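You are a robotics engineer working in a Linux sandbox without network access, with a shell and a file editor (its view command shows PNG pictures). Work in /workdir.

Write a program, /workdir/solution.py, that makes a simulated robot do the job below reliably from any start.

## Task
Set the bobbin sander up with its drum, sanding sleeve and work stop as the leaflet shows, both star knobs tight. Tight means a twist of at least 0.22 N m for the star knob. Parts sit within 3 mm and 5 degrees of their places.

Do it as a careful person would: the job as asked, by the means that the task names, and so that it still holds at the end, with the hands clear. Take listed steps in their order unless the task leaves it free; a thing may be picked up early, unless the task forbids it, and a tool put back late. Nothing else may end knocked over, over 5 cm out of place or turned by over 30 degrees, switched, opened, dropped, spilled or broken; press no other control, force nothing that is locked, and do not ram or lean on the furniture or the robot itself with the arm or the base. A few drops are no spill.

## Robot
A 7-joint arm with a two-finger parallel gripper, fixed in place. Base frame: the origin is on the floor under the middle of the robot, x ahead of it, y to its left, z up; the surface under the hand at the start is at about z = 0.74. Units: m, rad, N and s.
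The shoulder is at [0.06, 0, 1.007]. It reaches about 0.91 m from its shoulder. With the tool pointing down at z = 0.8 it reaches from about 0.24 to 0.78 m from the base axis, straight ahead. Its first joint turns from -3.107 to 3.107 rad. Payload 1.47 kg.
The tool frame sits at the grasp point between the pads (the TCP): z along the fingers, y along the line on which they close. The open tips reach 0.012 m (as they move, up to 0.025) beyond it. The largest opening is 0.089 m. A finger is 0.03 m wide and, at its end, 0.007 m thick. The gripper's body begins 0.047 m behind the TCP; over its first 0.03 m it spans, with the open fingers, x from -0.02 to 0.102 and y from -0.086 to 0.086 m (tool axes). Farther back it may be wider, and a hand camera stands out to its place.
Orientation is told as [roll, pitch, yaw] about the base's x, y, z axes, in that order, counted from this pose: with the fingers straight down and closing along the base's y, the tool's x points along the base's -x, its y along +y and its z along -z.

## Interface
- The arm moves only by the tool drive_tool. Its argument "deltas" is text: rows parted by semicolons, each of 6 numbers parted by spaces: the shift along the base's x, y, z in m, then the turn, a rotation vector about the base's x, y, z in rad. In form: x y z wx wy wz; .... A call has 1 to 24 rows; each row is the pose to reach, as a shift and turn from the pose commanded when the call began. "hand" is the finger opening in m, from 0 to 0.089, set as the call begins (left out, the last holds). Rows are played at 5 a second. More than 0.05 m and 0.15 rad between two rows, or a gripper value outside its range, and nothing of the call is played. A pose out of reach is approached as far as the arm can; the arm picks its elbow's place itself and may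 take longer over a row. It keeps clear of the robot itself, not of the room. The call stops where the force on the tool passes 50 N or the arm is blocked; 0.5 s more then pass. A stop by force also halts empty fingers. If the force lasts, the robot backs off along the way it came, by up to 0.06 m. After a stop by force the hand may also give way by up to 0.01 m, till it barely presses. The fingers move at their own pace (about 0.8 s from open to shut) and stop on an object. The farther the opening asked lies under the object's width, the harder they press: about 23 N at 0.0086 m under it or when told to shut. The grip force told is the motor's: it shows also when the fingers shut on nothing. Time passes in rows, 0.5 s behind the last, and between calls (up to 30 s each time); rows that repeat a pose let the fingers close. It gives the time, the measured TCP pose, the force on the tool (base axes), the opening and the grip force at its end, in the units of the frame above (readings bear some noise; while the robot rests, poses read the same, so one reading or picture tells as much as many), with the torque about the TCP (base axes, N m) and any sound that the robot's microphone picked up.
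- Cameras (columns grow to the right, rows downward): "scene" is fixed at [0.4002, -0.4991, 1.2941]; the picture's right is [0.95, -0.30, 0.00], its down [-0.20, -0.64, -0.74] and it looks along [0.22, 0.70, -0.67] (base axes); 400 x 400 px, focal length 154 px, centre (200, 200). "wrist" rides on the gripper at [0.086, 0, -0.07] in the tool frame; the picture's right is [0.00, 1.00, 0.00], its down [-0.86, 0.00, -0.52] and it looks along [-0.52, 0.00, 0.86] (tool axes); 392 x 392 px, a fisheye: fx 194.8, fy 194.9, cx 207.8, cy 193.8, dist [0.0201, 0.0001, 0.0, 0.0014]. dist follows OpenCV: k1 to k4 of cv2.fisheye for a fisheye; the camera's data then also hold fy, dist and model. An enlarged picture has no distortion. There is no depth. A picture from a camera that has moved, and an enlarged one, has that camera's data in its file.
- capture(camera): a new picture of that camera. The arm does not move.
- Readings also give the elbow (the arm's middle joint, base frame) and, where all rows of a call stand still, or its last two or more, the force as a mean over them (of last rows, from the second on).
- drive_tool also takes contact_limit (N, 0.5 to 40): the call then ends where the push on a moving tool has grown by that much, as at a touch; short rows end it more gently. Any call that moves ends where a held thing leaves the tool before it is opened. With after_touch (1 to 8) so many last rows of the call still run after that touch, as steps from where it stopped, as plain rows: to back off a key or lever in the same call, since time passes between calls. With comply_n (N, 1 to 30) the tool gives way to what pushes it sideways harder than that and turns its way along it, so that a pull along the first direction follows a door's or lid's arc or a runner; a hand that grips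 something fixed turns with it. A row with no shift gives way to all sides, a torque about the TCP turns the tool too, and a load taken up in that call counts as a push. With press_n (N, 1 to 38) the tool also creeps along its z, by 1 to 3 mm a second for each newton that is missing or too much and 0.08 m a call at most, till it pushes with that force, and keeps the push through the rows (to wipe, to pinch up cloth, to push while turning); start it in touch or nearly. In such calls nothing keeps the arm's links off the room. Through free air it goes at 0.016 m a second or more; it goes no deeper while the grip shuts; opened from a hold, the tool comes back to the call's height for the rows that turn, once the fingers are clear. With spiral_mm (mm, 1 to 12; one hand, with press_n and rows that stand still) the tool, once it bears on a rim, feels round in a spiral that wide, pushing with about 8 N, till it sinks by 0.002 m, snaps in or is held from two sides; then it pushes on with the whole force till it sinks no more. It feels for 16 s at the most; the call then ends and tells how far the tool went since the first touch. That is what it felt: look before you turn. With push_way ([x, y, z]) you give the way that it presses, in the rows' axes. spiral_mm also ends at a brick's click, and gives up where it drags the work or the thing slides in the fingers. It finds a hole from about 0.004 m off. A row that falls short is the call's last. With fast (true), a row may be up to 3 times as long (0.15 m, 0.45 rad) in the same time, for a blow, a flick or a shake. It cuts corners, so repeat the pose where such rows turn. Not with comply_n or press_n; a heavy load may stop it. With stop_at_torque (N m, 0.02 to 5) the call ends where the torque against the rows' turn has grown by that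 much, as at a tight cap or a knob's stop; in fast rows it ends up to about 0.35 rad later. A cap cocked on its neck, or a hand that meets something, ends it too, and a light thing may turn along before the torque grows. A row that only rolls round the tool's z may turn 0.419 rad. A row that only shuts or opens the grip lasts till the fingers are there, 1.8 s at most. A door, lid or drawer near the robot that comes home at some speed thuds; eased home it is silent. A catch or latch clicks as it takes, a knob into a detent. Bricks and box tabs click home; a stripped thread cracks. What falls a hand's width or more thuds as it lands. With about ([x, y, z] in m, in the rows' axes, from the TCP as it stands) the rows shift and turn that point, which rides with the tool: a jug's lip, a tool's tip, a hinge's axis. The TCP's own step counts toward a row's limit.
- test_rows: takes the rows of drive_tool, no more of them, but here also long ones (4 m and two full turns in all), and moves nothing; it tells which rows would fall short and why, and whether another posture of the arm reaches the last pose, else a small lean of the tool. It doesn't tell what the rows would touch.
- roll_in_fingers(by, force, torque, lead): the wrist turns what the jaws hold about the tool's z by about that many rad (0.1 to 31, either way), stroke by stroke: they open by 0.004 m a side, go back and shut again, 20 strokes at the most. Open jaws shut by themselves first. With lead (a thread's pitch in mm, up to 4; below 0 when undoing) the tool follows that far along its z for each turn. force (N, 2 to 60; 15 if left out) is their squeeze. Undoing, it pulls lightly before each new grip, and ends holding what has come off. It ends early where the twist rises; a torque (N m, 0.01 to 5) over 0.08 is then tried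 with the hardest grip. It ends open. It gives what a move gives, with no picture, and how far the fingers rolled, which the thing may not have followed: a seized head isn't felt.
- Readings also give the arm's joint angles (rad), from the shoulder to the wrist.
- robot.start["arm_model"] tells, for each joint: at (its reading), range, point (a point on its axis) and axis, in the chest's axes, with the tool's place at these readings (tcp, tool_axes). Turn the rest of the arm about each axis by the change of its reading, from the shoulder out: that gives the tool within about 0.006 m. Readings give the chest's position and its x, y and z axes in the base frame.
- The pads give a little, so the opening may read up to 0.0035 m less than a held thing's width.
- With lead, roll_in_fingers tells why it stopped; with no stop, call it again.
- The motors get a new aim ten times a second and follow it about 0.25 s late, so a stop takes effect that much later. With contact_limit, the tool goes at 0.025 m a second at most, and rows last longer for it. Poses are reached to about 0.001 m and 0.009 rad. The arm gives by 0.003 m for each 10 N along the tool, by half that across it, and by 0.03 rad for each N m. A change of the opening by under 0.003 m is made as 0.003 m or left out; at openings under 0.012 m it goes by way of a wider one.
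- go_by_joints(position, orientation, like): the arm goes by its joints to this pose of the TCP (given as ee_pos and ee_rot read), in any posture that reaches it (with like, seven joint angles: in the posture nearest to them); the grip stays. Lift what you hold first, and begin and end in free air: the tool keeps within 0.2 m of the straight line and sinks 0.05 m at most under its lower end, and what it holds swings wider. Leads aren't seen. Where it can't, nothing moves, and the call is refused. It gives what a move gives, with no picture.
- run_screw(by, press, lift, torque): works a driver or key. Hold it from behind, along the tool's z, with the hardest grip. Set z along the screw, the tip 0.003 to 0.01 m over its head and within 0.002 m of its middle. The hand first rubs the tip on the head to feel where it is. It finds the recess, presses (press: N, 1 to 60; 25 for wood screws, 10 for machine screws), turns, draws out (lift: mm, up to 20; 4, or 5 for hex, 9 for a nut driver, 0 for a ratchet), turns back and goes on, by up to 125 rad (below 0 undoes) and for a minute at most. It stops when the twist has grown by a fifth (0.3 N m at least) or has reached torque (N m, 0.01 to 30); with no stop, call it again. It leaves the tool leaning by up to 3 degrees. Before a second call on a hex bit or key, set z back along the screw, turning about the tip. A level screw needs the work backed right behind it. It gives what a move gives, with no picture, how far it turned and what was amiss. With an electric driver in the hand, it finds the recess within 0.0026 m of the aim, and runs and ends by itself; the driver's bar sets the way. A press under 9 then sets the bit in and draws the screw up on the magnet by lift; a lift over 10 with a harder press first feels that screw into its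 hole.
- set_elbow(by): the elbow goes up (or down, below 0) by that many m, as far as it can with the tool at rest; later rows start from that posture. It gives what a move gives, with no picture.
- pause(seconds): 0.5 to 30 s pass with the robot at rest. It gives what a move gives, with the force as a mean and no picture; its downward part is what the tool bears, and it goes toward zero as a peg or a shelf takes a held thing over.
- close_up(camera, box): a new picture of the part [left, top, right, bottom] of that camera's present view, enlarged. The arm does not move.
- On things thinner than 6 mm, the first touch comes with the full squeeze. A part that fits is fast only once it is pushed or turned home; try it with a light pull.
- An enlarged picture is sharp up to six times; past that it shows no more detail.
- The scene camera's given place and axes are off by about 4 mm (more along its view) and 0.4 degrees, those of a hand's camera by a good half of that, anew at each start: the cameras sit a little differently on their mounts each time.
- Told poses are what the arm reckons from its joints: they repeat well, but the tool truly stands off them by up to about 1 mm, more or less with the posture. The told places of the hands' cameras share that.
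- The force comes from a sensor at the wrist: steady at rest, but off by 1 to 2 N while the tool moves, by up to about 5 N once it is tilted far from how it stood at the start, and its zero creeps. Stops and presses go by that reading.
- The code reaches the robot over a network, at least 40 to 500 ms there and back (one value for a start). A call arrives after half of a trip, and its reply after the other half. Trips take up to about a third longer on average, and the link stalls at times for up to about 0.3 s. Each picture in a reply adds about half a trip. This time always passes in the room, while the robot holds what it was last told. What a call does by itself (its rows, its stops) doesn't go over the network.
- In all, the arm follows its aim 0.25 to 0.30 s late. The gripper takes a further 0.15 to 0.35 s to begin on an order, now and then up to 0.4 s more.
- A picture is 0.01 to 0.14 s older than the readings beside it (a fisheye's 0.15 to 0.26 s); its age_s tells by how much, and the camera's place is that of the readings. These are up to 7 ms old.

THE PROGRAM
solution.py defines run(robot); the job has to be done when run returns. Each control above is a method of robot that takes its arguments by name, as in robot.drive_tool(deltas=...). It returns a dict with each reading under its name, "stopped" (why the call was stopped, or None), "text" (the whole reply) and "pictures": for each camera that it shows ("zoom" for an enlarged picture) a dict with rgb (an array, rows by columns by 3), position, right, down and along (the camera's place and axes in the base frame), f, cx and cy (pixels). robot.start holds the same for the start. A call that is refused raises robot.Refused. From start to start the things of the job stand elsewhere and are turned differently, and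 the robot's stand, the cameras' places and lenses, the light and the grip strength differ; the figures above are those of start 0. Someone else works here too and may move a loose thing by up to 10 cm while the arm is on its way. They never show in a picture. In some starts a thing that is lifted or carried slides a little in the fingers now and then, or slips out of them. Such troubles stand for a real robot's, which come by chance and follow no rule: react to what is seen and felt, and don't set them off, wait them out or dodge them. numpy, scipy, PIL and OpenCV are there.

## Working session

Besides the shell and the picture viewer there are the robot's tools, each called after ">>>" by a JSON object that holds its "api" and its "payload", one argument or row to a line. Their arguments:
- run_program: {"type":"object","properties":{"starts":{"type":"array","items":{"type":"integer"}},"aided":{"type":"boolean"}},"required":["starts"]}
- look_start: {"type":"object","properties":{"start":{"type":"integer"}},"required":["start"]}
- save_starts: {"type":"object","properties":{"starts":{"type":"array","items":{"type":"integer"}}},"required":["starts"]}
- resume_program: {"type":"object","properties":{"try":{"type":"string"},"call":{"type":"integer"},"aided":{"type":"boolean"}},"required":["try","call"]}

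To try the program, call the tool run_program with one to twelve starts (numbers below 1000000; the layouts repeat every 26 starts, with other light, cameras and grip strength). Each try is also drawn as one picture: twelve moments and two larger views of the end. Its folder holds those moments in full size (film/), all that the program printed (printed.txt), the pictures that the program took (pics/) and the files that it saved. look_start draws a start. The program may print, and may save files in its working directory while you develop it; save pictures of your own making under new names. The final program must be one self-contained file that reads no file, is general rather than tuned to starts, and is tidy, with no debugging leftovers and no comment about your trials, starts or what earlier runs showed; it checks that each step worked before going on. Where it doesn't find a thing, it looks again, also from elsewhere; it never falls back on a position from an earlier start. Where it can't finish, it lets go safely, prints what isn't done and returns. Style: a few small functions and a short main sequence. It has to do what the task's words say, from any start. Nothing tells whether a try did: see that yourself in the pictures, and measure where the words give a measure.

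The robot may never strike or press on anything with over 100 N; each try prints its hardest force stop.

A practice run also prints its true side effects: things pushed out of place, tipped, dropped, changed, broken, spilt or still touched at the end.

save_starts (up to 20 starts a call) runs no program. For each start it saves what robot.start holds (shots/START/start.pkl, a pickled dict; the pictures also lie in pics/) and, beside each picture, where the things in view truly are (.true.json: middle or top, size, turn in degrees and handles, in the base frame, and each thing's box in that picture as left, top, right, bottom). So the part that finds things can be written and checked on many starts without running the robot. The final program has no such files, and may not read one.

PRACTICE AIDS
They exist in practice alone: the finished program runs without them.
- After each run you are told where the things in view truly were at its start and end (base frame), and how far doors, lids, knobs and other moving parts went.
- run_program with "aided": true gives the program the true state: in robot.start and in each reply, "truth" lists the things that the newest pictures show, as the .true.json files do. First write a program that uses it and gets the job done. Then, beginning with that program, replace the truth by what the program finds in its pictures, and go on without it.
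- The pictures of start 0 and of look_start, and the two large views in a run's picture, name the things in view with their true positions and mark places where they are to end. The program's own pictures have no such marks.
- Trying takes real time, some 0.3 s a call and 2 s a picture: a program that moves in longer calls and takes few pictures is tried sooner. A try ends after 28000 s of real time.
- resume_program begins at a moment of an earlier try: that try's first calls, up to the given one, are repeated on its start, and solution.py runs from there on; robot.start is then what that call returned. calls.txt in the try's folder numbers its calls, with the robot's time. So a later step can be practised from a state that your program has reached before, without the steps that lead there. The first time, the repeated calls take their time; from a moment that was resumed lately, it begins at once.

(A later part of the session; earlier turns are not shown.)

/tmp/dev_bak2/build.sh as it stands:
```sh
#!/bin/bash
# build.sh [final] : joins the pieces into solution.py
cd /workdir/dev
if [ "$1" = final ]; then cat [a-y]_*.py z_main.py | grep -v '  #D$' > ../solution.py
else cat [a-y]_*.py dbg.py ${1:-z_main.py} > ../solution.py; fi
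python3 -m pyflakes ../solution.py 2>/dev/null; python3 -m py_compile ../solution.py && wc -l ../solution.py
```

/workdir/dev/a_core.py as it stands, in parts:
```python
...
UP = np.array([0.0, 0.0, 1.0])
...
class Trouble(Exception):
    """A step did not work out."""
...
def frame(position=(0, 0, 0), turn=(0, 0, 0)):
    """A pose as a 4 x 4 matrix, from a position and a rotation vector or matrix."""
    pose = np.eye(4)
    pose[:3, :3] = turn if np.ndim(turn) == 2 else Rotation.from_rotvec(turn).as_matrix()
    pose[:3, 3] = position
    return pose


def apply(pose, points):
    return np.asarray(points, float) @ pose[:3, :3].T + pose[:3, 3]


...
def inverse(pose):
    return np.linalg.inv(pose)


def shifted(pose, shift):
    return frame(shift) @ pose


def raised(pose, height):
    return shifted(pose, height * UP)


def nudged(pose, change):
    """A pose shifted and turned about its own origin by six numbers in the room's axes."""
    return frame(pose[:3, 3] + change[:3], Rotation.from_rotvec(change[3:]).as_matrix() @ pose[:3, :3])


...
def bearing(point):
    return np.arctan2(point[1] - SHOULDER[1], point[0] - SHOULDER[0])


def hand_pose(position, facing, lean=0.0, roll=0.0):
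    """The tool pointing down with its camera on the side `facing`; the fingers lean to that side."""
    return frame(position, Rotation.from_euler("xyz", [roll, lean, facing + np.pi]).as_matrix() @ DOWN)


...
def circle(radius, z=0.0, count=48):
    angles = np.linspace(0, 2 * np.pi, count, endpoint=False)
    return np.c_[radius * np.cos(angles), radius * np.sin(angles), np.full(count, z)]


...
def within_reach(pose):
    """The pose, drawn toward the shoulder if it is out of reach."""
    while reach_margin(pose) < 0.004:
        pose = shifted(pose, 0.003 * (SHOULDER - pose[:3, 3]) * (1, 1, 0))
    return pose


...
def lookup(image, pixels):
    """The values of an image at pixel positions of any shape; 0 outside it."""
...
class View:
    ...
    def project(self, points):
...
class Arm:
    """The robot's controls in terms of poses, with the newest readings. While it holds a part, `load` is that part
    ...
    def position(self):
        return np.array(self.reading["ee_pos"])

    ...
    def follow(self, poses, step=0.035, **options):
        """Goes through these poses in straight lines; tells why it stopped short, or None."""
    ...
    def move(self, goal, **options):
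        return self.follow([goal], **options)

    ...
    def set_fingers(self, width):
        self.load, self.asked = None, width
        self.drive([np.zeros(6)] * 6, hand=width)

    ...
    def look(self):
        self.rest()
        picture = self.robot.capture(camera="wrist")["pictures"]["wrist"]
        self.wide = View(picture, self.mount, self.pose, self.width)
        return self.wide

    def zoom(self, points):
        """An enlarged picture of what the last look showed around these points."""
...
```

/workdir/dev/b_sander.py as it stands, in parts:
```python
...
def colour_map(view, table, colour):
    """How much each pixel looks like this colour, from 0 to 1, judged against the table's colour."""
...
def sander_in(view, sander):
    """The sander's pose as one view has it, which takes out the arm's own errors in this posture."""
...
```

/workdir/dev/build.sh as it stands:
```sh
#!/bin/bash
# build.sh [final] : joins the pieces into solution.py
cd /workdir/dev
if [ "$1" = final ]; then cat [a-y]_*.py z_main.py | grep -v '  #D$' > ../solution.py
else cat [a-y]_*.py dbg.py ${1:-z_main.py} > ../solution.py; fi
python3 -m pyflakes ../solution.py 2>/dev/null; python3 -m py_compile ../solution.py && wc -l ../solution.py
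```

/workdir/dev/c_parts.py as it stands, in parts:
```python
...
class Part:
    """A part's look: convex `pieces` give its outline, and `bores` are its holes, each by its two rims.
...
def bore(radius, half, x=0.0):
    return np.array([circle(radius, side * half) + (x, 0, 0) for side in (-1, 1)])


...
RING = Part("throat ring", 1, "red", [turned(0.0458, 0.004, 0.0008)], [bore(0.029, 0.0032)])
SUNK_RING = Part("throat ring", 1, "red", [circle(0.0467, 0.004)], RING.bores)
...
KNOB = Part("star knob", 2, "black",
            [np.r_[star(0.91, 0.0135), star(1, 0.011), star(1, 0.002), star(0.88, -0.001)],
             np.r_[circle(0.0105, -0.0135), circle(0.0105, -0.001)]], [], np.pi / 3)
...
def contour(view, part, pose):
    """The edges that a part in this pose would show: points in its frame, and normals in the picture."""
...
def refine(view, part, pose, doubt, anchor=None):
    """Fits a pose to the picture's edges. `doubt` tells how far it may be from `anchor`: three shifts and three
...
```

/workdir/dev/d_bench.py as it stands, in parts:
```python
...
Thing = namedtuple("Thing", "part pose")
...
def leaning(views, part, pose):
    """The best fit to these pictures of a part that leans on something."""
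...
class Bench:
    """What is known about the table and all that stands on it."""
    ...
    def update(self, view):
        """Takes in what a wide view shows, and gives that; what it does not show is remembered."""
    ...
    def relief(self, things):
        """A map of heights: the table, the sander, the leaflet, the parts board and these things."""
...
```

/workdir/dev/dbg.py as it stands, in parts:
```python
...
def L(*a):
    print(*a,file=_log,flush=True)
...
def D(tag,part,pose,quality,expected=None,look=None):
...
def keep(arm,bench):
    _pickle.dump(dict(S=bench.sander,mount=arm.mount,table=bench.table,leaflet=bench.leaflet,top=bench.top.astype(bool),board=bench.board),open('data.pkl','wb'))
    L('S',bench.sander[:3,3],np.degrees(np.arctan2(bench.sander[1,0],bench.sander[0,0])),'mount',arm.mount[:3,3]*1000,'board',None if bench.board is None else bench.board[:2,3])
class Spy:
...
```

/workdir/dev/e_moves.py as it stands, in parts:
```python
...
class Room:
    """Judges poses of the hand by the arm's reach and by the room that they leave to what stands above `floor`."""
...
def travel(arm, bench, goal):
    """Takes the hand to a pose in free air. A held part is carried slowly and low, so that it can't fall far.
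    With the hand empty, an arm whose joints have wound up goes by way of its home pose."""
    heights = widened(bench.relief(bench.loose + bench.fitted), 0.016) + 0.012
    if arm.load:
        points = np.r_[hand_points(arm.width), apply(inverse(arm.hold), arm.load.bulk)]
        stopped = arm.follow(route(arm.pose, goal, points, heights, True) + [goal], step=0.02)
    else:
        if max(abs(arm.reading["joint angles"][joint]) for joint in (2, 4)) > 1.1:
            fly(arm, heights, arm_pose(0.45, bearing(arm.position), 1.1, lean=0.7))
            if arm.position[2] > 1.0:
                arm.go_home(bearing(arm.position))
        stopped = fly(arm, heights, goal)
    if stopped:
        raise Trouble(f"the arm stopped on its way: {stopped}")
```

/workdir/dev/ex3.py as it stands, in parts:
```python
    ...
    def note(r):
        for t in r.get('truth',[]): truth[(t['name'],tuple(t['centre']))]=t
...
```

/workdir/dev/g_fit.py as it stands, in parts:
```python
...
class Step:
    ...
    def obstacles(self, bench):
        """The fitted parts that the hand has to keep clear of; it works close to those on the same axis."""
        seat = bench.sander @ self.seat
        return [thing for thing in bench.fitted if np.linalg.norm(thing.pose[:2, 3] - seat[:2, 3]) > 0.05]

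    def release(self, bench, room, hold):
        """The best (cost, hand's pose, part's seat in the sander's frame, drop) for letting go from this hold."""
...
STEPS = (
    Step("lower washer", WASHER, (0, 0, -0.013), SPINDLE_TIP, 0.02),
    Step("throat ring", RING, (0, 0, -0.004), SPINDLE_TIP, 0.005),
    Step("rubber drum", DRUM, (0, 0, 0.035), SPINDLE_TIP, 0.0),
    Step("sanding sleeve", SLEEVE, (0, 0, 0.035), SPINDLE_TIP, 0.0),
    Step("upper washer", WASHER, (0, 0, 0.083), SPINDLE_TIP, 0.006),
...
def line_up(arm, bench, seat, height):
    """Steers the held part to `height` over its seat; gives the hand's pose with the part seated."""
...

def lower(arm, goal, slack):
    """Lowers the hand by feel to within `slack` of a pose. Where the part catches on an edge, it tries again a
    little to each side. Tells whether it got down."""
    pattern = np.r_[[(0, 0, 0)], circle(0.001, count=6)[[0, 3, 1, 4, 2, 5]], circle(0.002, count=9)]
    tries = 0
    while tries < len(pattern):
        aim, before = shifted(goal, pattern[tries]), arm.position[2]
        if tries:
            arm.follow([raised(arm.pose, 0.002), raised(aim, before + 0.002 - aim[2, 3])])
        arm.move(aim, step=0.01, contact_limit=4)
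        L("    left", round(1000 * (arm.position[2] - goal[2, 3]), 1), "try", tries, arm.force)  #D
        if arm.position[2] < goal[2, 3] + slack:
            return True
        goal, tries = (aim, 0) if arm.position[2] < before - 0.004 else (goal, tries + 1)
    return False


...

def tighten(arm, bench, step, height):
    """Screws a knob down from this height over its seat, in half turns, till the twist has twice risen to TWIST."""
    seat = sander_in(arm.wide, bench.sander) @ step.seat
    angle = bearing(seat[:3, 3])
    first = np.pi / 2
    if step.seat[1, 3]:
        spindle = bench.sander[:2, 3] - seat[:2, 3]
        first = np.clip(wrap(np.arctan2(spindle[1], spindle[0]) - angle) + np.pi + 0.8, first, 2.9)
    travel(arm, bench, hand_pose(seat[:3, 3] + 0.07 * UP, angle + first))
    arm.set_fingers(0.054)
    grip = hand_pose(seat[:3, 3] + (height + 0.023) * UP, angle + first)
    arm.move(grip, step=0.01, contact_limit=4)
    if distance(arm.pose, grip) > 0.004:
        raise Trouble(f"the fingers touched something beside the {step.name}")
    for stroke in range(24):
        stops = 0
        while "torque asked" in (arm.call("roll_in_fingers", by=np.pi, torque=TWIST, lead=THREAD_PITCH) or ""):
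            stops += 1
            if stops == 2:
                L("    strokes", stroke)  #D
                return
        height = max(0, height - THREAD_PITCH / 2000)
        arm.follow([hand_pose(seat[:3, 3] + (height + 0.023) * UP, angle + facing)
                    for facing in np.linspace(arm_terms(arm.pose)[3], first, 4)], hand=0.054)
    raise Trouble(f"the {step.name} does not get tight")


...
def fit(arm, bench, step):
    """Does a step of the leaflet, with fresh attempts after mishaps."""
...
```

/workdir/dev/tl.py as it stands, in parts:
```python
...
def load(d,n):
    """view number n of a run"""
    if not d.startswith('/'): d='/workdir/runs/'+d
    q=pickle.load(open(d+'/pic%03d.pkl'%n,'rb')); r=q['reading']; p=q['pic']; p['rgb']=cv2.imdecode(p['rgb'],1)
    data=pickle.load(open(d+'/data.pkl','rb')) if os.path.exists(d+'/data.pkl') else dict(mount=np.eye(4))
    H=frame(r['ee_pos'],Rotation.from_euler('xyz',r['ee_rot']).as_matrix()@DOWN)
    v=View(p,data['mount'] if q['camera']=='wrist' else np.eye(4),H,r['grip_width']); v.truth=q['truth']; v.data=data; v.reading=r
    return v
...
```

```bash
cd /workdir; cat dev/show.py; cat dev/tl.py; python3 dev/show.py 016_start3 3 520 105 111 145 016_start5:78 016_start6:376 016_start2:107 2>&1 | tail -3; grep "check throat" runs/016_start2/log.txt
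```

```text
import sys
exec(open('/workdir/dev/tl.py').read())
d=sys.argv[1]; cols=int(sys.argv[2]); size=int(sys.argv[3]); ims=[]
for a in sys.argv[4:]:
    dd,n=(a.split(':') if ':' in a else (d,a)); n=int(n); v=load(dd,n); items=[]
    for f in glob.glob('/workdir/runs/'+dd+'/note%03d_*.pkl'%n):
        q=pickle.load(open(f,'rb')); items.append((PARTS[q['part']],q['pose']))
    ims.append(draw(v,items,k=2,text=a))
sheet(ims,cols,size=size)
import pickle,glob,json,os,re,time
from PIL import Image, ImageDraw
_src=''.join(open('/workdir/dev/'+f).read() for f in sorted(os.listdir('/workdir/dev')) if re.match(r'[a-y]_.*\.py$',f))
exec(compile(_src,'src','exec'))
np.set_printoptions(precision=2,suppress=True,linewidth=200)
CAMT=None
def loadpic(f):
    p=json.load(open(f[:-4]+'.json')); p['rgb']=np.array(Image.open(f).convert('RGB')); return p
def runviews(d):
    """views of a run in order, with readings and truth"""
    fs=[f for f in sorted(glob.glob(d+'/pics/*.png'),key=lambda f:int(os.path.basename(f).split('_')[0])) if not os.path.basename(f).startswith('000')]
    ps=sorted(glob.glob(d+'/pic*.pkl'),key=lambda f:int(re.findall(r'(\d+)\.pkl',f)[0])); data=pickle.load(open(d+'/data.pkl','rb')); out={}
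    assert len(fs)==len(ps),(len(fs),len(ps))
    for f,p in zip(fs,ps):
        q=pickle.load(open(p,'rb')); r=q['reading']
        H=frame(r['ee_pos'],Rotation.from_euler('xyz',r['ee_rot']).as_matrix()@DOWN)
        v=View(loadpic(f),data['mount'],H,r['grip_width']); v.truth=q['truth']; v.file=f; v.call=int(re.findall(r'(\d+)\.pkl',p)[0])
        out[int(os.path.basename(f).split('_')[0])]=v
    return out,data
NAMES={'drum washer':WASHER,'throat ring':RING,'rubber drum':DRUM,'sanding sleeve':SLEEVE,'star knob':KNOB,'work stop':STOP}
def tpose(t): return frame(t['centre'],np.radians(t['yaw']+(90 if t['name']=='work stop' else 0))*UP)
def draw(v,items,k=2,text=''):
    im=Image.fromarray(v.rgb.astype(np.uint8)).resize((len(v.rgb)*k,)*2,Image.BICUBIC); D=ImageDraw.Draw(im)
    for part,pose,*c in items:
        p,n=contour(v,part,pose)
        for u in v.project(apply(pose,p))*k: D.rectangle([u[0]-.5,u[1]-.5,u[0]+.5,u[1]+.5],fill=c[0] if c else (0,255,0))
    D.text((2,2),text,fill=(255,255,0)); return im
def sheet(ims,cols,f='/tmp/a.png',size=None):
    if size: ims=[i.resize((size,size),Image.LANCZOS) for i in ims]
    w=ims[0].size[0]; M=Image.new('RGB',(w*cols,w*((len(ims)+cols-1)//cols)))
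    for i,im in enumerate(ims): M.paste(im,(i%cols*w,i//cols*w))
    M.save(f)
def tilt(T): return np.degrees(T[:2,2])
def hand_from(p):
    axes=np.array([p['right'],p['down'],p['along']]).T
    cam=frame([0.086,0,-0.07],Rotation.from_matrix(np.array([[0,1,0],[-0.857,0,-0.515],[-0.515,0,0.857]]).T).as_matrix())
    return frame(p['position'],Rotation.from_matrix(axes).as_matrix())@inverse(cam)
def views006(s):
    d=f'/workdir/runs/006_start{s}'; data=pickle.load(open(d+'/data.pkl','rb')); out=[]
    for f in sorted(glob.glob(d+'/pics/*_wrist.png'))[1:]:
        p=loadpic(f); v=View(p,data['mount'],hand_from(p),0.0887); v.file=f; out.append(v)
    return out,data

def heading(pose): return np.arctan2(-pose[0, 1], pose[1, 1])
def L(*a): pass
def D(*a,**k): pass
def load(d,n):
    """view number n of a run"""
    if not d.startswith('/'): d='/workdir/runs/'+d
    q=pickle.load(open(d+'/pic%03d.pkl'%n,'rb')); r=q['reading']; p=q['pic']; p['rgb']=cv2.imdecode(p['rgb'],1)
    data=pickle.load(open(d+'/data.pkl','rb')) if os.path.exists(d+'/data.pkl') else dict(mount=np.eye(4))
    H=frame(r['ee_pos'],Rotation.from_euler('xyz',r['ee_rot']).as_matrix()@DOWN)
    v=View(p,data['mount'] if q['camera']=='wrist' else np.eye(4),H,r['grip_width']); v.truth=q['truth']; v.data=data; v.reading=r
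    return v
def bench_of(d):
    if not d.startswith('/'): d='/workdir/runs/'+d
    data=pickle.load(open(d+'/data.pkl','rb')); B=Bench.__new__(Bench)
    B.table,B.sander,B.top,B.leaflet,B.loose,B.fitted=data['table'],data['S'],data['top'].astype(np.float32),data['leaflet'],[],[]
    B.board,B.failed_grips=data.get('board'),[]
    return B
PARTS={p.name:p for p in LOOSE}
                                                            ~~~~^^^^^^
  File "<string>", line 50, in load
FileNotFoundError: [Errno 2] No such file or directory: '/workdir/runs/016_start2/pic107.pkl'
    check throat ring @112 [0.6052 0.0094 0.7619] q=0.91 tilt=[0.3 0.2] off=[-0.3 -0.1  0.9] rot=[-0.2  0.3  0. ] | true [0.605, 0.01, 0.762] tilt 0 yaw -96.0 err=[ 0.2 -0.6 -0.1]
```

```bash
cd /workdir; python3 dev/show.py 016_start3 3 520 105 111 145 016_start5:78 016_start6:376 016_start2:112 2>&1 | tail -3
```

```text
(no output)
```

View /tmp/a.png

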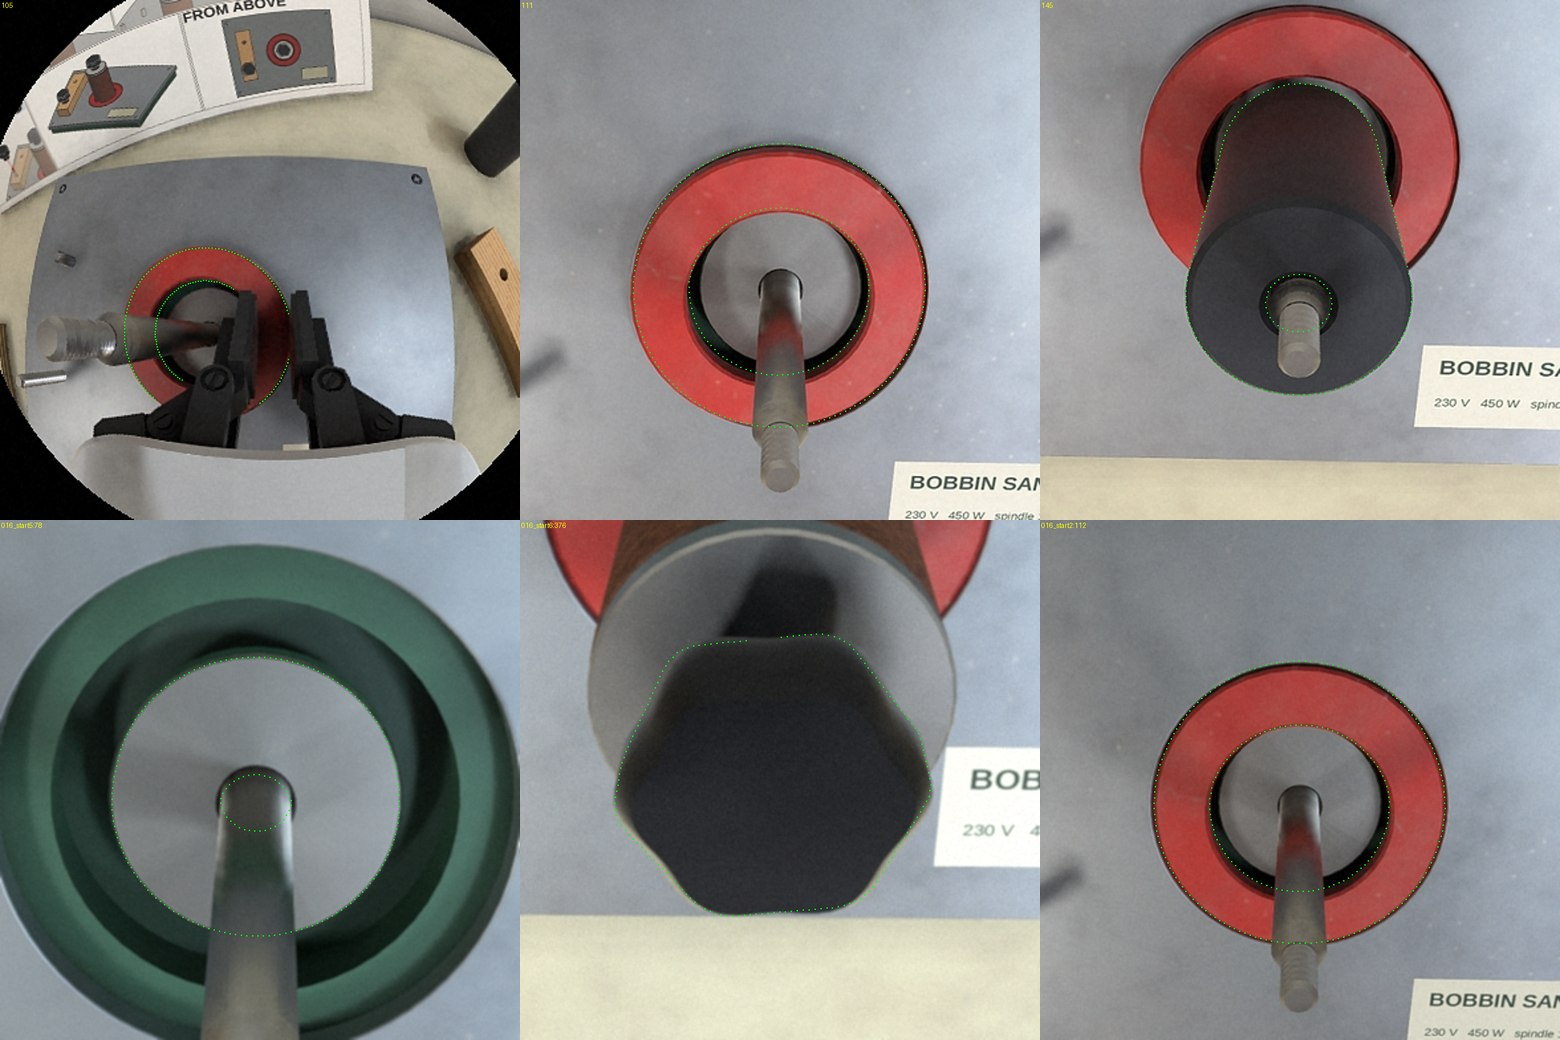

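```bash
cd /workdir; cat > /tmp/ringchk.py <<'E'
import sys
exec(open('/workdir/dev/tl.py').read())
for f in sorted(glob.glob('/workdir/runs/01[4-9]*/note*_check.pkl')):
    q=pickle.load(open(f,'rb'))
    if q['part']!='throat ring': continue
    d=os.path.dirname(f); n=int(re.findall(r'note(\d+)',f)[0]); v=load(d,n); w=load(d,n-1); seat=q['expected']
    out=[]
    TOP=Part('r',1,'red',[circle(0.045,0.004)],[bore(0.029,0.0032)])
    for part in (RING,TOP):
        fits=[]
        for t in np.r_[[(0,0,0)],circle(0.1,count=8)]:
            g=nudged(seat,np.r_[0,0,0.04*np.linalg.norm(t),t])
            fits.append(refine(v,part,g,np.array([0.001,0.001,0.003,0.08,0.08,1e-4])))
        for p,qq in (fits[0],max(fits,key=lambda x:x[1])):
            o=inverse(seat)@p; out.append(f"{o[:3,3]*1000} t={np.degrees(np.arccos(min(1,o[2,2]))):.1f} q={qq:.2f}")
    print(os.path.basename(d),n,q['true']['tilt'],*out,sep=' | ')
E
python3 /tmp/ringchk.py
```

```text
014_start1 | 202 | 0 | [ 0.61 -0.    6.58] t=1.9 q=0.70 | [ 0.63 -0.    6.66] t=1.9 q=0.70 | [2.69 0.05 9.28] t=1.1 q=0.69 | [2.69 0.05 9.28] t=1.1 q=0.69
014_start1 | 252 | 0 | [ 0.72 -0.1   6.27] t=2.2 q=0.74 | [ 0.74 -0.09  6.37] t=2.2 q=0.74 | [ 2.92 -0.05  9.23] t=0.8 q=0.60 | [1.51 0.01 8.73] t=2.5 q=0.68
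014_start1 | 261 | 0 | [ 0.59 -0.04  6.13] t=2.1 q=0.74 | [ 0.69 -0.03  6.45] t=2.5 q=0.75 | [ 2.76 -0.01  9.05] t=0.9 q=0.60 | [1.38 0.06 8.67] t=2.4 q=0.69
014_start1 | 269 | 0 | [0.63 0.08 6.22] t=2.0 q=0.74 | [0.68 0.06 6.38] t=2.2 q=0.75 | [2.83 0.07 9.19] t=0.8 q=0.61 | [1.45 0.09 8.81] t=2.4 q=0.70
014_start1 | 277 | 0 | [ 0.62 -0.06  6.04] t=2.0 q=0.73 | [ 0.7  -0.08  6.3 ] t=2.3 q=0.75 | [ 2.8  -0.04  9.  ] t=0.9 q=0.60 | [1.47 0.05 8.76] t=2.6 q=0.70
014_start1 | 285 | 0 | [ 0.56 -0.02  6.08] t=2.1 q=0.73 | [ 0.65 -0.01  6.4 ] t=2.6 q=0.76 | [2.71 0.01 8.98] t=0.9 q=0.61 | [1.29 0.05 8.52] t=2.4 q=0.68
014_start1 | 293 | 0 | [ 0.71 -0.06  6.26] t=2.2 q=0.73 | [ 0.8  -0.05  6.54] t=2.5 q=0.73 | [ 2.91 -0.04  9.21] t=0.7 q=0.61 | [1.45 0.   8.59] t=2.4 q=0.69
014_start1 | 301 | 0 | [ 0.61 -0.09  6.02] t=2.0 q=0.75 | [ 0.66 -0.09  6.18] t=2.1 q=0.76 | [ 2.79 -0.04  9.04] t=0.8 q=0.60 | [1.41 0.   8.67] t=2.5 q=0.69
014_start1 | 309 | 0 | [ 0.6  -0.08  6.25] t=2.1 q=0.74 | [ 0.69 -0.09  6.54] t=2.6 q=0.76 | [ 2.78 -0.08  9.18] t=0.8 q=0.61 | [ 1.34 -0.06  8.64] t=2.4 q=0.70
014_start2 | 109 | 0 | [ 0.61 -0.04  5.75] t=1.5 q=0.74 | [ 0.64 -0.04  5.82] t=1.5 q=0.75 | [ 2.89 -0.02  9.19] t=0.6 q=0.60 | [1.51 0.2  8.34] t=2.0 q=0.67
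014_start2 | 117 | 0 | [ 0.57 -0.02  5.43] t=1.5 q=0.75 | [ 0.66 -0.02  5.78] t=2.0 q=0.76 | [2.88 0.02 8.91] t=0.5 q=0.60 | [ 1.37 -0.03  7.84] t=1.8 q=0.68
014_start2 | 125 | 0 | [ 0.47 -0.01  5.81] t=1.5 q=0.75 | [ 0.5  -0.01  5.88] t=1.5 q=0.76 | [2.76 0.02 9.27] t=0.6 q=0.61 | [1.26 0.04 8.19] t=1.7 q=0.68
014_start2 | 133 | 0 | [ 0.51 -0.11  5.48] t=1.6 q=0.74 | [ 0.56 -0.12  5.62] t=1.7 q=0.75 | [ 2.83 -0.1   8.98] t=0.5 q=0.61 | [ 1.4  -0.04  8.11] t=2.0 q=0.67
014_start2 | 142 | 0 | [ 0.61 -0.15  5.76] t=1.5 q=0.74 | [ 0.65 -0.17  5.94] t=1.7 q=0.76 | [ 2.87 -0.13  9.16] t=0.5 q=0.61 | [ 1.37 -0.21  8.12] t=1.8 q=0.67
014_start2 | 150 | 0 | [ 0.53 -0.08  5.71] t=1.4 q=0.75 | [ 0.59 -0.1   5.9 ] t=1.6 q=0.76 | [ 2.9  -0.04  9.25] t=0.5 q=0.61 | [ 1.29 -0.15  7.95] t=1.6 q=0.66
014_start2 | 158 | 0 | [0.5  0.02 5.5 ] t=1.6 q=0.75 | [0.5  0.02 5.5 ] t=1.6 q=0.75 | [2.78 0.06 8.96] t=0.6 q=0.61 | [ 1.27 -0.06  7.84] t=1.7 q=0.66
014_start2 | 166 | 0 | [ 0.51 -0.07  5.75] t=1.6 q=0.74 | [ 0.59 -0.06  6.06] t=2.0 q=0.75 | [ 2.78 -0.06  9.18] t=0.6 q=0.61 | [ 1.3  -0.11  8.17] t=1.8 q=0.67
014_start2 | 174 | 0 | [ 0.54 -0.06  5.65] t=1.4 q=0.75 | [ 0.58 -0.06  5.78] t=1.5 q=0.76 | [ 2.89 -0.03  9.18] t=0.5 q=0.61 | [1.44 0.03 8.22] t=1.9 q=0.66
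014_start3 | 94 | 17 | [ 0.63 -0.36  6.26] t=1.7 q=0.71 | [ 0.66 -0.38  6.4 ] t=1.8 q=0.71 | [ 2.65 -0.37  9.01] t=1.0 q=0.67 | [ 2.65 -0.37  9.01] t=1.0 q=0.67
014_start3 | 118 | 17 | [ 0.58 -0.35  6.15] t=1.5 q=0.71 | [ 0.66 -0.35  6.45] t=1.8 q=0.72 | [ 2.65 -0.3   8.95] t=1.1 q=0.67 | [ 2.7  -0.3   9.11] t=0.9 q=0.67
014_start3 | 143 | 16 | [ 0.61 -0.17  6.19] t=1.6 q=0.70 | [ 0.65 -0.19  6.36] t=1.8 q=0.70 | [ 2.66 -0.15  8.98] t=1.0 q=0.67 | [ 2.66 -0.15  8.98] t=1.0 q=0.67
014_start3 | 187 | 16 | [ 0.71 -0.37  6.32] t=1.8 q=0.70 | [ 0.77 -0.37  6.6 ] t=2.1 q=0.70 | [ 2.74 -0.35  9.06] t=1.0 q=0.68 | [ 2.74 -0.35  9.06] t=1.0 q=0.68
014_start3 | 210 | 16 | [ 0.69 -0.25  5.96] t=1.7 q=0.70 | [ 0.73 -0.26  6.14] t=1.9 q=0.72 | [ 2.73 -0.24  8.7 ] t=1.0 q=0.67 | [ 2.78 -0.25  8.86] t=0.8 q=0.68
014_start3 | 245 | 15 | [ 0.65 -0.25  6.21] t=1.6 q=0.71 | [ 0.73 -0.24  6.49] t=2.0 q=0.72 | [ 2.72 -0.22  9.02] t=1.0 q=0.67 | [ 2.77 -0.22  9.17] t=0.9 q=0.68
014_start3 | 278 | 15 | [ 0.69 -0.21  6.1 ] t=1.7 q=0.72 | [ 0.71 -0.21  6.16] t=1.7 q=0.72 | [ 2.76 -0.2   8.9 ] t=1.0 q=0.68 | [ 2.77 -0.21  8.96] t=1.0 q=0.68
014_start3 | 301 | 15 | [ 0.69 -0.31  5.99] t=1.8 q=0.68 | [ 0.74 -0.33  6.18] t=2.0 q=0.69 | [ 2.78 -0.28  8.83] t=0.8 q=0.68 | [ 2.84 -0.28  9.03] t=0.6 q=0.68
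014_start4 | 113 | 0 | [0.46 0.07 5.6 ] t=2.0 q=0.74 | [0.53 0.09 5.83] t=2.3 q=0.76 | [ 2.63 -0.13  8.66] t=0.8 q=0.60 | [ 1.22 -0.04  8.07] t=2.4 q=0.66
014_start4 | 121 | 0 | [0.49 0.08 5.73] t=2.1 q=0.75 | [0.49 0.08 5.73] t=2.1 q=0.75 | [ 2.6  -0.16  8.65] t=0.8 q=0.58 | [1.16 0.02 8.04] t=2.5 q=0.66
014_start4 | 129 | 0 | [0.45 0.1  5.58] t=2.0 q=0.74 | [0.5  0.08 5.77] t=2.1 q=0.76 | [ 2.62 -0.13  8.63] t=0.8 q=0.59 | [ 1.14 -0.09  7.88] t=2.2 q=0.67
014_start4 | 137 | 0 | [0.58 0.12 5.61] t=2.1 q=0.74 | [0.66 0.12 5.88] t=2.4 q=0.74 | [ 2.73 -0.09  8.62] t=0.7 q=0.58 | [1.23 0.02 7.86] t=2.3 q=0.66
014_start4 | 145 | 0 | [ 0.41 -0.02  6.01] t=2.0 q=0.74 | [ 0.46 -0.05  6.23] t=2.2 q=0.74 | [ 2.55 -0.26  9.01] t=0.8 q=0.59 | [ 1.01 -0.26  8.09] t=2.1 q=0.66
014_start4 | 153 | 0 | [ 0.46 -0.02  5.98] t=2.1 q=0.75 | [ 0.53 -0.03  6.2 ] t=2.4 q=0.76 | [ 2.61 -0.22  8.97] t=0.8 q=0.59 | [ 1.04 -0.27  8.02] t=2.0 q=0.68
014_start4 | 161 | 0 | [ 0.51 -0.01  5.81] t=2.0 q=0.75 | [ 0.51 -0.01  5.81] t=2.0 q=0.75 | [ 2.64 -0.23  8.76] t=0.9 q=0.59 | [ 1.2  -0.15  8.14] t=2.3 q=0.67
014_start4 | 169 | 0 | [0.52 0.1  5.77] t=2.2 q=0.74 | [0.52 0.1  5.77] t=2.2 q=0.74 | [ 2.63 -0.12  8.73] t=0.8 q=0.59 | [ 1.16 -0.04  8.02] t=2.3 q=0.65
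014_start4 | 177 | 0 | [0.53 0.07 5.61] t=2.1 q=0.73 | [0.6  0.05 5.87] t=2.3 q=0.74 | [ 2.66 -0.18  8.59] t=0.8 q=0.60 | [ 1.15 -0.17  7.81] t=2.2 q=0.67
015_start1 | 107 | 0 | [ 0.58 -0.21  6.03] t=1.6 q=0.76 | [ 0.61 -0.2   6.09] t=1.6 q=0.77 | [ 2.77 -0.19  9.33] t=0.6 q=0.61 | [1.4  0.01 8.62] t=2.2 q=0.65
015_start2 | 110 | 0 | [ 0.64 -0.04  5.19] t=1.2 q=0.75 | [ 0.72 -0.05  5.53] t=1.6 q=0.78 | [ 2.93 -0.08  8.77] t=0.6 q=0.62 | [1.66 0.12 7.97] t=1.8 q=0.69
015_start3 | 111 | 0 | [ 0.59 -0.14  5.64] t=1.5 q=0.80 | [ 0.67 -0.14  5.95] t=1.9 q=0.80 | [ 2.7  -0.18  8.84] t=0.7 q=0.62 | [ 1.5  -0.02  8.44] t=2.4 q=0.71
015_start4 | 116 | 0 | [ 0.5  -0.16  5.93] t=1.7 q=0.75 | [ 0.57 -0.19  6.19] t=2.0 q=0.77 | [ 2.63 -0.34  8.97] t=0.8 q=0.61 | [ 1.37 -0.43  8.33] t=1.8 q=0.69
016_start2 | 112 | 0 | [ 0.49 -0.08  5.34] t=1.4 q=0.81 | [ 0.59 -0.08  5.72] t=1.9 q=0.83 | [ 2.81 -0.02  8.78] t=0.8 q=0.62 | [1.44 0.41 8.09] t=2.7 q=0.71
016_start3 | 111 | 6 | [1.04 0.26 6.41] t=6.1 q=0.77 | [1.21 0.19 7.08] t=6.6 q=0.83 | [2.66 0.59 7.17] t=4.2 q=0.70 | [0.86 0.47 7.26] t=6.4 q=0.87
016_start5 | 120 | 0 | [0.29 0.02 5.4 ] t=1.1 q=0.74 | [0.35 0.07 5.66] t=1.5 q=0.75 | [2.49 0.2  8.86] t=1.0 q=0.59 | [2.51 0.2  8.94] t=1.0 q=0.59
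016_start6 | 173 | 0 | [ 0.43 -0.1   5.57] t=1.4 q=0.75 | [ 0.49 -0.13  5.79] t=1.6 q=0.76 | [2.59 0.01 8.93] t=0.9 q=0.60 | [1.48 0.   8.47] t=1.7 q=0.65
```

```bash
cd /workdir; cat > /tmp/ringchk.py <<'E'
import sys,copy
exec(open('/workdir/dev/tl.py').read())
seen=set()
for f in sorted(glob.glob('/workdir/runs/01[4-9]*/note*_check.pkl')):
    q=pickle.load(open(f,'rb'))
    d=os.path.dirname(f)
    if q['part']!='throat ring' or d in seen or abs(q['true']['centre'][2]-0.764)>0.004 or np.linalg.norm(q['true']['centre']-q['pose'][:3,3])>0.01: continue
    seen.add(d)
    n=int(re.findall(r'note(\d+)',f)[0]); v=load(d,n); seat=q['expected']
    r=copy.copy(v); r.rgb=np.repeat(colour_map(v,v.data['table'],'red')[...,None],3,2)*200+20
    out=[]
    TOP=Part('r',1,'red',[circle(0.0458,0.0035)],[bore(0.029,0.0032)])
    for vv,part in ((v,SUNK_RING),(r,TOP),(r,RING)):
        fits=[]
        for t in np.r_[[(0,0,0)],circle(0.1,count=8)]:
            g=nudged(seat,np.r_[0,0,0.04*np.linalg.norm(t),t])
            fits.append(refine(vv,part,g,np.array([0.001,0.001,0.003,0.08,0.08,1e-4])))
        for p,qq in (fits[0],max(fits,key=lambda x:x[1])):
            o=inverse(seat)@p; out.append(f"z={o[2,3]*1000:.1f} t={np.degrees(np.arccos(min(1,o[2,2]))):.1f} q={qq:.2f}")
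    print(os.path.basename(d),n,q['true']['tilt'],*out,sep=' | ')
E
python3 /tmp/ringchk.py
```

```text
014_start1 | 252 | 0 | z=1.1 t=0.5 q=0.93 | z=1.3 t=0.3 q=0.93 | z=3.8 t=0.4 q=0.68 | z=3.9 t=0.3 q=0.68 | z=3.3 t=1.0 q=0.82 | z=3.6 t=1.3 q=0.84
014_start2 | 109 | 0 | z=1.1 t=0.3 q=0.89 | z=1.2 t=0.2 q=0.89 | z=3.8 t=0.3 q=0.73 | z=3.9 t=0.4 q=0.73 | z=3.3 t=0.9 q=0.75 | z=3.4 t=0.9 q=0.77
014_start4 | 113 | 0 | z=0.6 t=0.5 q=0.93 | z=0.6 t=0.5 q=0.93 | z=3.4 t=0.4 q=0.68 | z=3.7 t=0.6 q=0.68 | z=3.2 t=1.7 q=0.80 | z=3.3 t=1.7 q=0.80
015_start1 | 107 | 0 | z=1.2 t=0.2 q=0.88 | z=1.4 t=0.0 q=0.88 | z=4.0 t=0.3 q=0.72 | z=4.2 t=0.5 q=0.72 | z=3.5 t=1.2 q=0.75 | z=3.8 t=1.6 q=0.78
015_start2 | 110 | 0 | z=0.8 t=0.1 q=0.91 | z=0.8 t=0.1 q=0.91 | z=3.4 t=0.2 q=0.78 | z=3.6 t=0.4 q=0.78 | z=2.8 t=0.8 q=0.75 | z=3.2 t=1.3 q=0.78
015_start3 | 111 | 0 | z=1.0 t=0.1 q=0.90 | z=1.2 t=0.1 q=0.91 | z=3.9 t=0.0 q=0.76 | z=4.1 t=0.3 q=0.77 | z=3.4 t=0.9 q=0.80 | z=3.6 t=1.0 q=0.81
015_start4 | 116 | 0 | z=1.1 t=0.4 q=0.91 | z=1.2 t=0.4 q=0.91 | z=3.4 t=0.7 q=0.70 | z=3.7 t=0.8 q=0.72 | z=2.9 t=0.9 q=0.79 | z=3.0 t=0.9 q=0.80
016_start2 | 112 | 0 | z=0.9 t=0.4 q=0.90 | z=1.0 t=0.3 q=0.92 | z=3.5 t=0.3 q=0.72 | z=3.6 t=0.4 q=0.73 | z=3.2 t=1.7 q=0.68 | z=3.5 t=2.1 q=0.70
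016_start3 | 111 | 6 | z=2.7 t=1.9 q=0.73 | z=3.0 t=2.1 q=0.75 | z=6.1 t=3.1 q=0.69 | z=6.3 t=3.1 q=0.70 | z=6.1 t=4.9 q=0.70 | z=6.5 t=5.4 q=0.73
016_start5 | 120 | 0 | z=0.9 t=0.4 q=0.88 | z=0.9 t=0.4 q=0.89 | z=3.3 t=0.4 q=0.74 | z=3.4 t=0.5 q=0.74 | z=3.2 t=2.3 q=0.71 | z=3.4 t=2.6 q=0.72
016_start6 | 173 | 0 | z=0.8 t=0.3 q=0.85 | z=0.8 t=0.3 q=0.86 | z=2.9 t=0.3 q=0.73 | z=3.2 t=0.3 q=0.74 | z=2.5 t=1.0 q=0.75 | z=2.6 t=1.1 q=0.76
```

```bash
cd /workdir; head -30 dev/ex4.py; sed -n 70,82p runs/016_start3/calls.txt | cut -c1-150; dev/lg 016_start3 "STEP throat" 12 | cut -c1-150
```

```text
def tip(w): return 0.012+0.055*np.sqrt(1-((w/2-0.009)/0.055)**2)-0.042
def travel(a,goal,z):
    p=a.pose
    a.move(raised(p,max(0,z-p[2,3])))
    g=raised(goal,max(0,z-goal[2,3]))
    f0=wrap(facing_of(a.pose)-bearing(a.position)); f1=wrap(facing_of(g)-bearing(g[:3,3]))
    if abs(f0-f1)>2.5:
        m=(a.position+g[:3,3])/2; a.move(hand_pose(m,bearing(m)+(f0+f1)/2))
    a.move(g); 
    if g[2,3]>goal[2,3]: a.move(goal)
def at(T,g,P): return shifted(T,np.asarray(P)-apply(T,g))
def shot(a,sc,P,rad,tag):
    L(tag); a.look(); a.zoom(np.asarray(P)+grid([-rad,rad],[-rad,rad],[-rad/2,rad/2]))
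def sshot(a,sc,P,rad):
    uv=sc.project(np.asarray(P)+grid([-rad,rad],[-rad,rad],[-rad/2,rad/2])); a.robot.close_up(camera='scene',box=[int(v) for v in np.r_[uv.min(0),uv.max(0)]])
def hand(a,w,n=5): a.drive([np.zeros(6)]*n,hand=w)
def fine(a,T):
    for _ in range(3):
        a.move(T); a.rest()
        if np.linalg.norm(T[:3,3]-a.position)<0.0003: break
def run(robot):
    robot=Spy(robot); a=Arm(robot); sc=View(robot.start['pictures']['scene'])
    T0={k:list(v) for k,v in TRUTH.items()}
    az=0.35; P=SHOULDER*(1,1,0)+polar(0.42,az,1.10); T=hand_pose(P,az,0.3)
    a.call('go_by_joints',position=P.tolist(),orientation=Rotation.from_matrix(T[:3,:3]@DOWN).as_euler('xyz').tolist(),like=[az,-0.3,0,1.5,0,1.6,0])
    v=a.look(); table=table_colour(v); S=spot_sander(v,table)
    for k,v in TRUTH.items():
        if len(v)>=len(T0.get(k,[])): T0[k]=v
    views=[]; az=bearing(S[:3,3])
    for f in (0,1.0,2.0,0,-1.0,-2.0):
70 105.5 s drive_tool
71 108.5 s drive_tool
72 112.5 s go_by_joints
73 115.1 s drive_tool
74 116.2 s pause
75 117.3 s pause
76 117.4 s capture
77 117.5 s close_up
78 122.5 s drive_tool
79 123.6 s pause
80 124.7 s pause
81 124.8 s capture
82 125.2 s close_up
STEP throat ring
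    hold throat ring 0.0 [0.5361 0.4876 0.7925 0.0362 0.8    0.0003] (0.034,) 0.328
  #78 drive {'hand': 0.089, 'n': 19} t=122.5 p=[0.5335, 0.2518, 0.878] r=[-0.002, 0.8, -2.618] F=[-0.3, 0.2, 0.2] w=0.0888 g=0.0 
  #79 pause {'seconds': 0.5} t=123.6 p=[0.5338, 0.2516, 0.8781] r=[-0.003, 0.8, -2.618] F=[-0.3, 0.2, 0.1] w=0.0888 g=0.1
  #80 pause {'seconds': 0.5} t=124.7 p=[0.5338, 0.2516, 0.878] r=[-0.003, 0.8, -2.618] F=[-0.2, 0.2, 0.0] w=0.0888 g=0.1
    spot throat ring [0.5207 0.2867 0.7668] 1.0 0.96 0.75 True
    close throat ring @82 [0.5206 0.2867 0.766 ] q=0.99 tilt=[-0.  0.] | true [0.522, 0.287, 0.766] tilt 0 yaw -72.0 err=[-1.4 -0.3  0. ]
    hold throat ring 0.0 [0.5358 0.4872 0.7929 0.0367 0.8003 0.0004] (0.034,) 0.328
  #83 drive {'hand': 0.034, 'n': 6} t=128.0 p=[0.5338, 0.2516, 0.878] r=[-0.003, 0.8, -2.618] F=[-0.4, 0.3, -0.2] w=0.0336 g=0.0
  #84 drive {'cl': 4, 'n': 4} t=132.0 p=[0.5332, 0.2504, 0.7925] r=[-0.002, 0.8, -2.618] F=[-0.3, 0.0, -0.3] w=0.0336 g=0.1 
  #85 pause {'seconds': 0.5} t=133.1 p=[0.5334, 0.2506, 0.7928] r=[-0.002, 0.8, -2.618] F=[-0.2, 0.1, -0.5] w=0.0336 g=0.1
  #86 pause {'seconds': 0.5} t=134.2 p=[0.5333, 0.2506, 0.7927] r=[-0.002, 0.8, -2.618] F=[-0.1, 0.3, -0.3] w=0.0336 g=0.2
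    between throat ring @88 [0.5208 0.2867 0.766 ] q=0.94 tilt=[-0.  0.] | true [0.522, 0.287, 0.766] tilt 0 yaw -72.0 err=[-1.2 -0.3  0. ]
```

```bash
cd /workdir; python3 - <<'E'
def sub(f,a,b):
    s=open('dev/'+f).read(); assert s.count(a)==1,(f,a,s.count(a)); open('dev/'+f,'w').write(s.replace(a,b))
s=open('dev/g_fit.py').read()
i,j=s.index('def lower('),s.index('def tighten(')
s=s[:i]+'''def lower(arm, goal):
    """Lowers the hand by feel to a pose. Where the part catches on an edge, it tries again a little to each side.
    Tells whether it got down."""
    pattern = np.r_[[(0, 0, 0)], circle(0.001, count=6)[[0, 3, 1, 4, 2, 5]], circle(0.002, count=9)]
    tries = 0
    while tries < len(pattern):
        aim, before = shifted(goal, pattern[tries]), arm.position[2]
        if tries:
            arm.follow([raised(arm.pose, 0.002), raised(aim, before + 0.002 - aim[2, 3])])
        arm.move(aim, step=0.01, contact_limit=4)
        L("    left", round(1000 * (arm.position[2] - goal[2, 3]), 1), "try", tries, arm.force)  #D
        if arm.position[2] < goal[2, 3] + 0.004:
            return True
        goal, tries = (aim, 0) if arm.position[2] < before - 0.004 else (goal, tries + 1)
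    return False


def slide_in(arm, seated):
    """Lays the ring on the edge of its recess, so that its far side dips in, and pushes it home with a finger."""
    seated = shifted(seated, globals().get("ERR", (0, 0, 0)))  #D
    inward = seated[:3, 1] * np.sign(-arm.hold[:3, 3] @ arm.hold[:3, 1])
    arm.follow([shifted(seated, z * UP - 0.002 * inward) for z in (0.015, 0.007)], step=0.005, contact_limit=4)
    D("lowered", RING, arm.pose @ inverse(arm.hold), 0, look=arm)  #D
    arm.set_fingers(arm.width + 0.005)
    D("lowered", RING, arm.pose @ inverse(arm.hold), 0, look=arm)  #D
    start = arm.pose
    if globals().get("NOPUSH"): return  #D
    arm.move(shifted(start, 0.006 * inward), step=0.002, contact_limit=5)
    arm.move(start)


def put_on(arm, bench, step):
    """Carries the held part to the sander, lowers it over its post and lets go."""
    choice = step.release(bench, Room(bench.relief(bench.loose + step.obstacles(bench))), arm.hold)
    if choice is None:
        raise Trouble(f"the {step.name} needs another hold")
    seat, drop = choice[3:]
    hover = step.entry + 0.008
    travel(arm, bench, raised(bench.sander @ seat @ arm.hold, hover))
    for _ in range(2):
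        seated = line_up(arm, bench, seat, hover)
        if step.part is RING and lower(arm, raised(seated, 0.018)):
            return slide_in(arm, line_up(arm, bench, seat, 0.018))
        if step.part is not RING and lower(arm, raised(seated, drop - 0.001)):
            D("lowered", step.part, arm.pose @ inverse(arm.hold), 0, look=arm)  #D
            return release(arm)
        arm.move(raised(seated, hover), step=0.01)
    raise Trouble(f"the {step.name} does not go on")


def seen_over(view, table, step, seat):
    """How far over its seat an enlarged picture shows a step's part; infinity if it isn't there or lies askew."""
    part = SUNK_RING if step.part is RING else step.part
    doubt = np.array([0.001, 0.001, 0.003, 0.005, 0.005, 0.1 if part.period else 1e-4])
    guesses = [seat] if part is not KNOB else [raised(seat, z) @ frame(turn=yaw * UP)
                                               for z in (0, step.drop) for yaw in (-0.39, -0.13, 0.13, 0.39)]
    pose, quality = max((refine(view, part, guess, doubt) for guess in guesses), key=lambda fit: fit[1])
    points, normals = contour(view, Part(part.name, 1, part.colour, part.pieces, []), pose)
    colour = lookup(colour_map(view, table, part.colour), view.project(apply(pose, points)) - 8 * normals).mean()
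    askew = step.part is RING and leaning([view], RING, seat)[0][2, 2] < np.cos(0.07)
    D("check", step.part, pose, quality, seat); L("    colour", round(colour, 2), askew)  #D
    off = apply(inverse(seat), pose[:3, 3])
    return off[2] if quality > 0.35 and colour > 0.33 and np.hypot(*off[:2]) < 0.004 and not askew else np.inf


def height_over_seat(arm, bench, step, facings=(0, 0.6)):
    """Looks at a step's place from above, and from another side if the part does not show; gives how far the part
    is over its seat, or infinity."""
    centre = apply(bench.sander, step.seat[:3, 3])
    for facing in facings:
        travel(arm, bench, within_reach(hand_pose((*centre[:2], bench.sander[2, 3] + 0.165), bearing(centre) + facing)))
        seat = sander_in(arm.look(), bench.sander) @ step.seat
        view = arm.zoom(apply(seat, np.r_[step.part.points, 1.5 * step.part.points]))
        height = seen_over(view, bench.table, step, seat)
        if height < np.inf:
            return height
    bench.update(arm.wide)
    return np.inf


'''+s[j:]
open('dev/g_fit.py','w').write(s)
sub('e_moves.py','+ [goal], step=0.02)','+ [goal], contact_limit=10)')
E
cat > dev/ex6.py <<'E'
def restore(robot, run_name, done):
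    robot = Spy(robot); arm = Arm(robot)
    data=_pickle.load(open('/workdir/runs/'+run_name+'/data.pkl','rb')); B=Bench.__new__(Bench)
    B.table,B.sander,B.top,B.leaflet,B.loose=data['table'],data['S'],data['top'].astype(np.float32),data['leaflet'],[]
    B.board,B.failed_grips=data.get('board'),[]
    B.fitted=[Thing(s.part,B.sander@s.seat) for s in STEPS[:done]]
    arm.mount=data['mount']; keep(arm,B)
    return arm,B
def run(robot):
    exec(open('/workdir/dev/params.txt').read(),globals())
    arm,bench=restore(robot,RUN,DONE)
    for step in STEPS[DONE:DONE+COUNT]:
        L("STEP",step.name)
        fit(arm,bench,step)
E
echo "RUN='016_start3';DONE=1;COUNT=1;ERR=(0.0012,0.001,0)" > dev/params.txt; dev/build.sh ex6.py
```

```text
1422 ../solution.py
```

>>> {"api": "resume_program", "payload": {
  "try": "016_start3",
  "call": 77,
  "aided": true
}}

```text
start 3: the program crashed; ended at 570 s after 285 calls; force stops 0; side effects: none; picture: runs/017_start3/film.png
truly, at the start (base frame, m): drum washer middle [0.416, 0.299, 0.765], turned -72.0 degrees; throat ring middle [0.522, 0.287, 0.766], turned -72.0 degrees; rubber drum middle [0.76, -0.233, 0.785], turned -102.0 degrees; sanding sleeve middle [0.351, -0.28, 0.785], turned -73.0 degrees; drum washer middle [0.442, 0.216, 0.765], turned -72.0 degrees; work stop middle [0.604, -0.212, 0.751], turned 120.0 degrees; star knob middle [0.606, -0.333, 0.753], turned 123.0 degrees; star knob middle [0.495, -0.307, 0.753], turned -20.0 degrees; parts board middle [0.481, 0.274, 0.753], turned -72.0 degrees
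truly, at the end (base frame, m): drum washer middle [0.416, 0.299, 0.765], turned -72.0 degrees; throat ring middle [0.606, 0.01, 0.767], turned -100.0 degrees; rubber drum middle [0.76, -0.233, 0.785], turned -102.0 degrees; sanding sleeve middle [0.351, -0.28, 0.785], turned -73.0 degrees; drum washer middle [0.605, 0.01, 0.753], turned -117.0 degrees; work stop middle [0.604, -0.212, 0.751], turned 120.0 degrees; star knob middle [0.606, -0.333, 0.753], turned 123.0 degrees; star knob middle [0.495, -0.307, 0.753], turned -20.0 degrees; leaflet middle [0.853, 0.109, 0.873], turned -73.0 degrees; parts board middle [0.481, 0.274, 0.753], turned -72.0 degrees
Trying again, as the throat ring is not on its seat.
Trying again, as the fingers touched something beside the throat ring.
Trying again, as the fingers touched something beside the throat ring.
Trying again, as the fingers touched something beside the throat ring.
Trying again, as the hand cannot get at the throat ring.
Trying again, as the fingers touched something beside the throat ring.
Trying again, as the hand cannot get at the throat ring.
Trying again, as the fingers touched something beside the throat ring.
Trying again, as the fingers touched something beside the throat ring.
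Traceback (most recent call last):
  File "solution.py", line 1422, in run
    fit(arm,bench,step)
    ~~~^^^^^^^^^^^^^^^^
  File "solution.py", line 1357, in fit
    raise Trouble(f"the {step.name} could not be fitted")
<run_path>.Trouble: the throat ring could not be fitted
```

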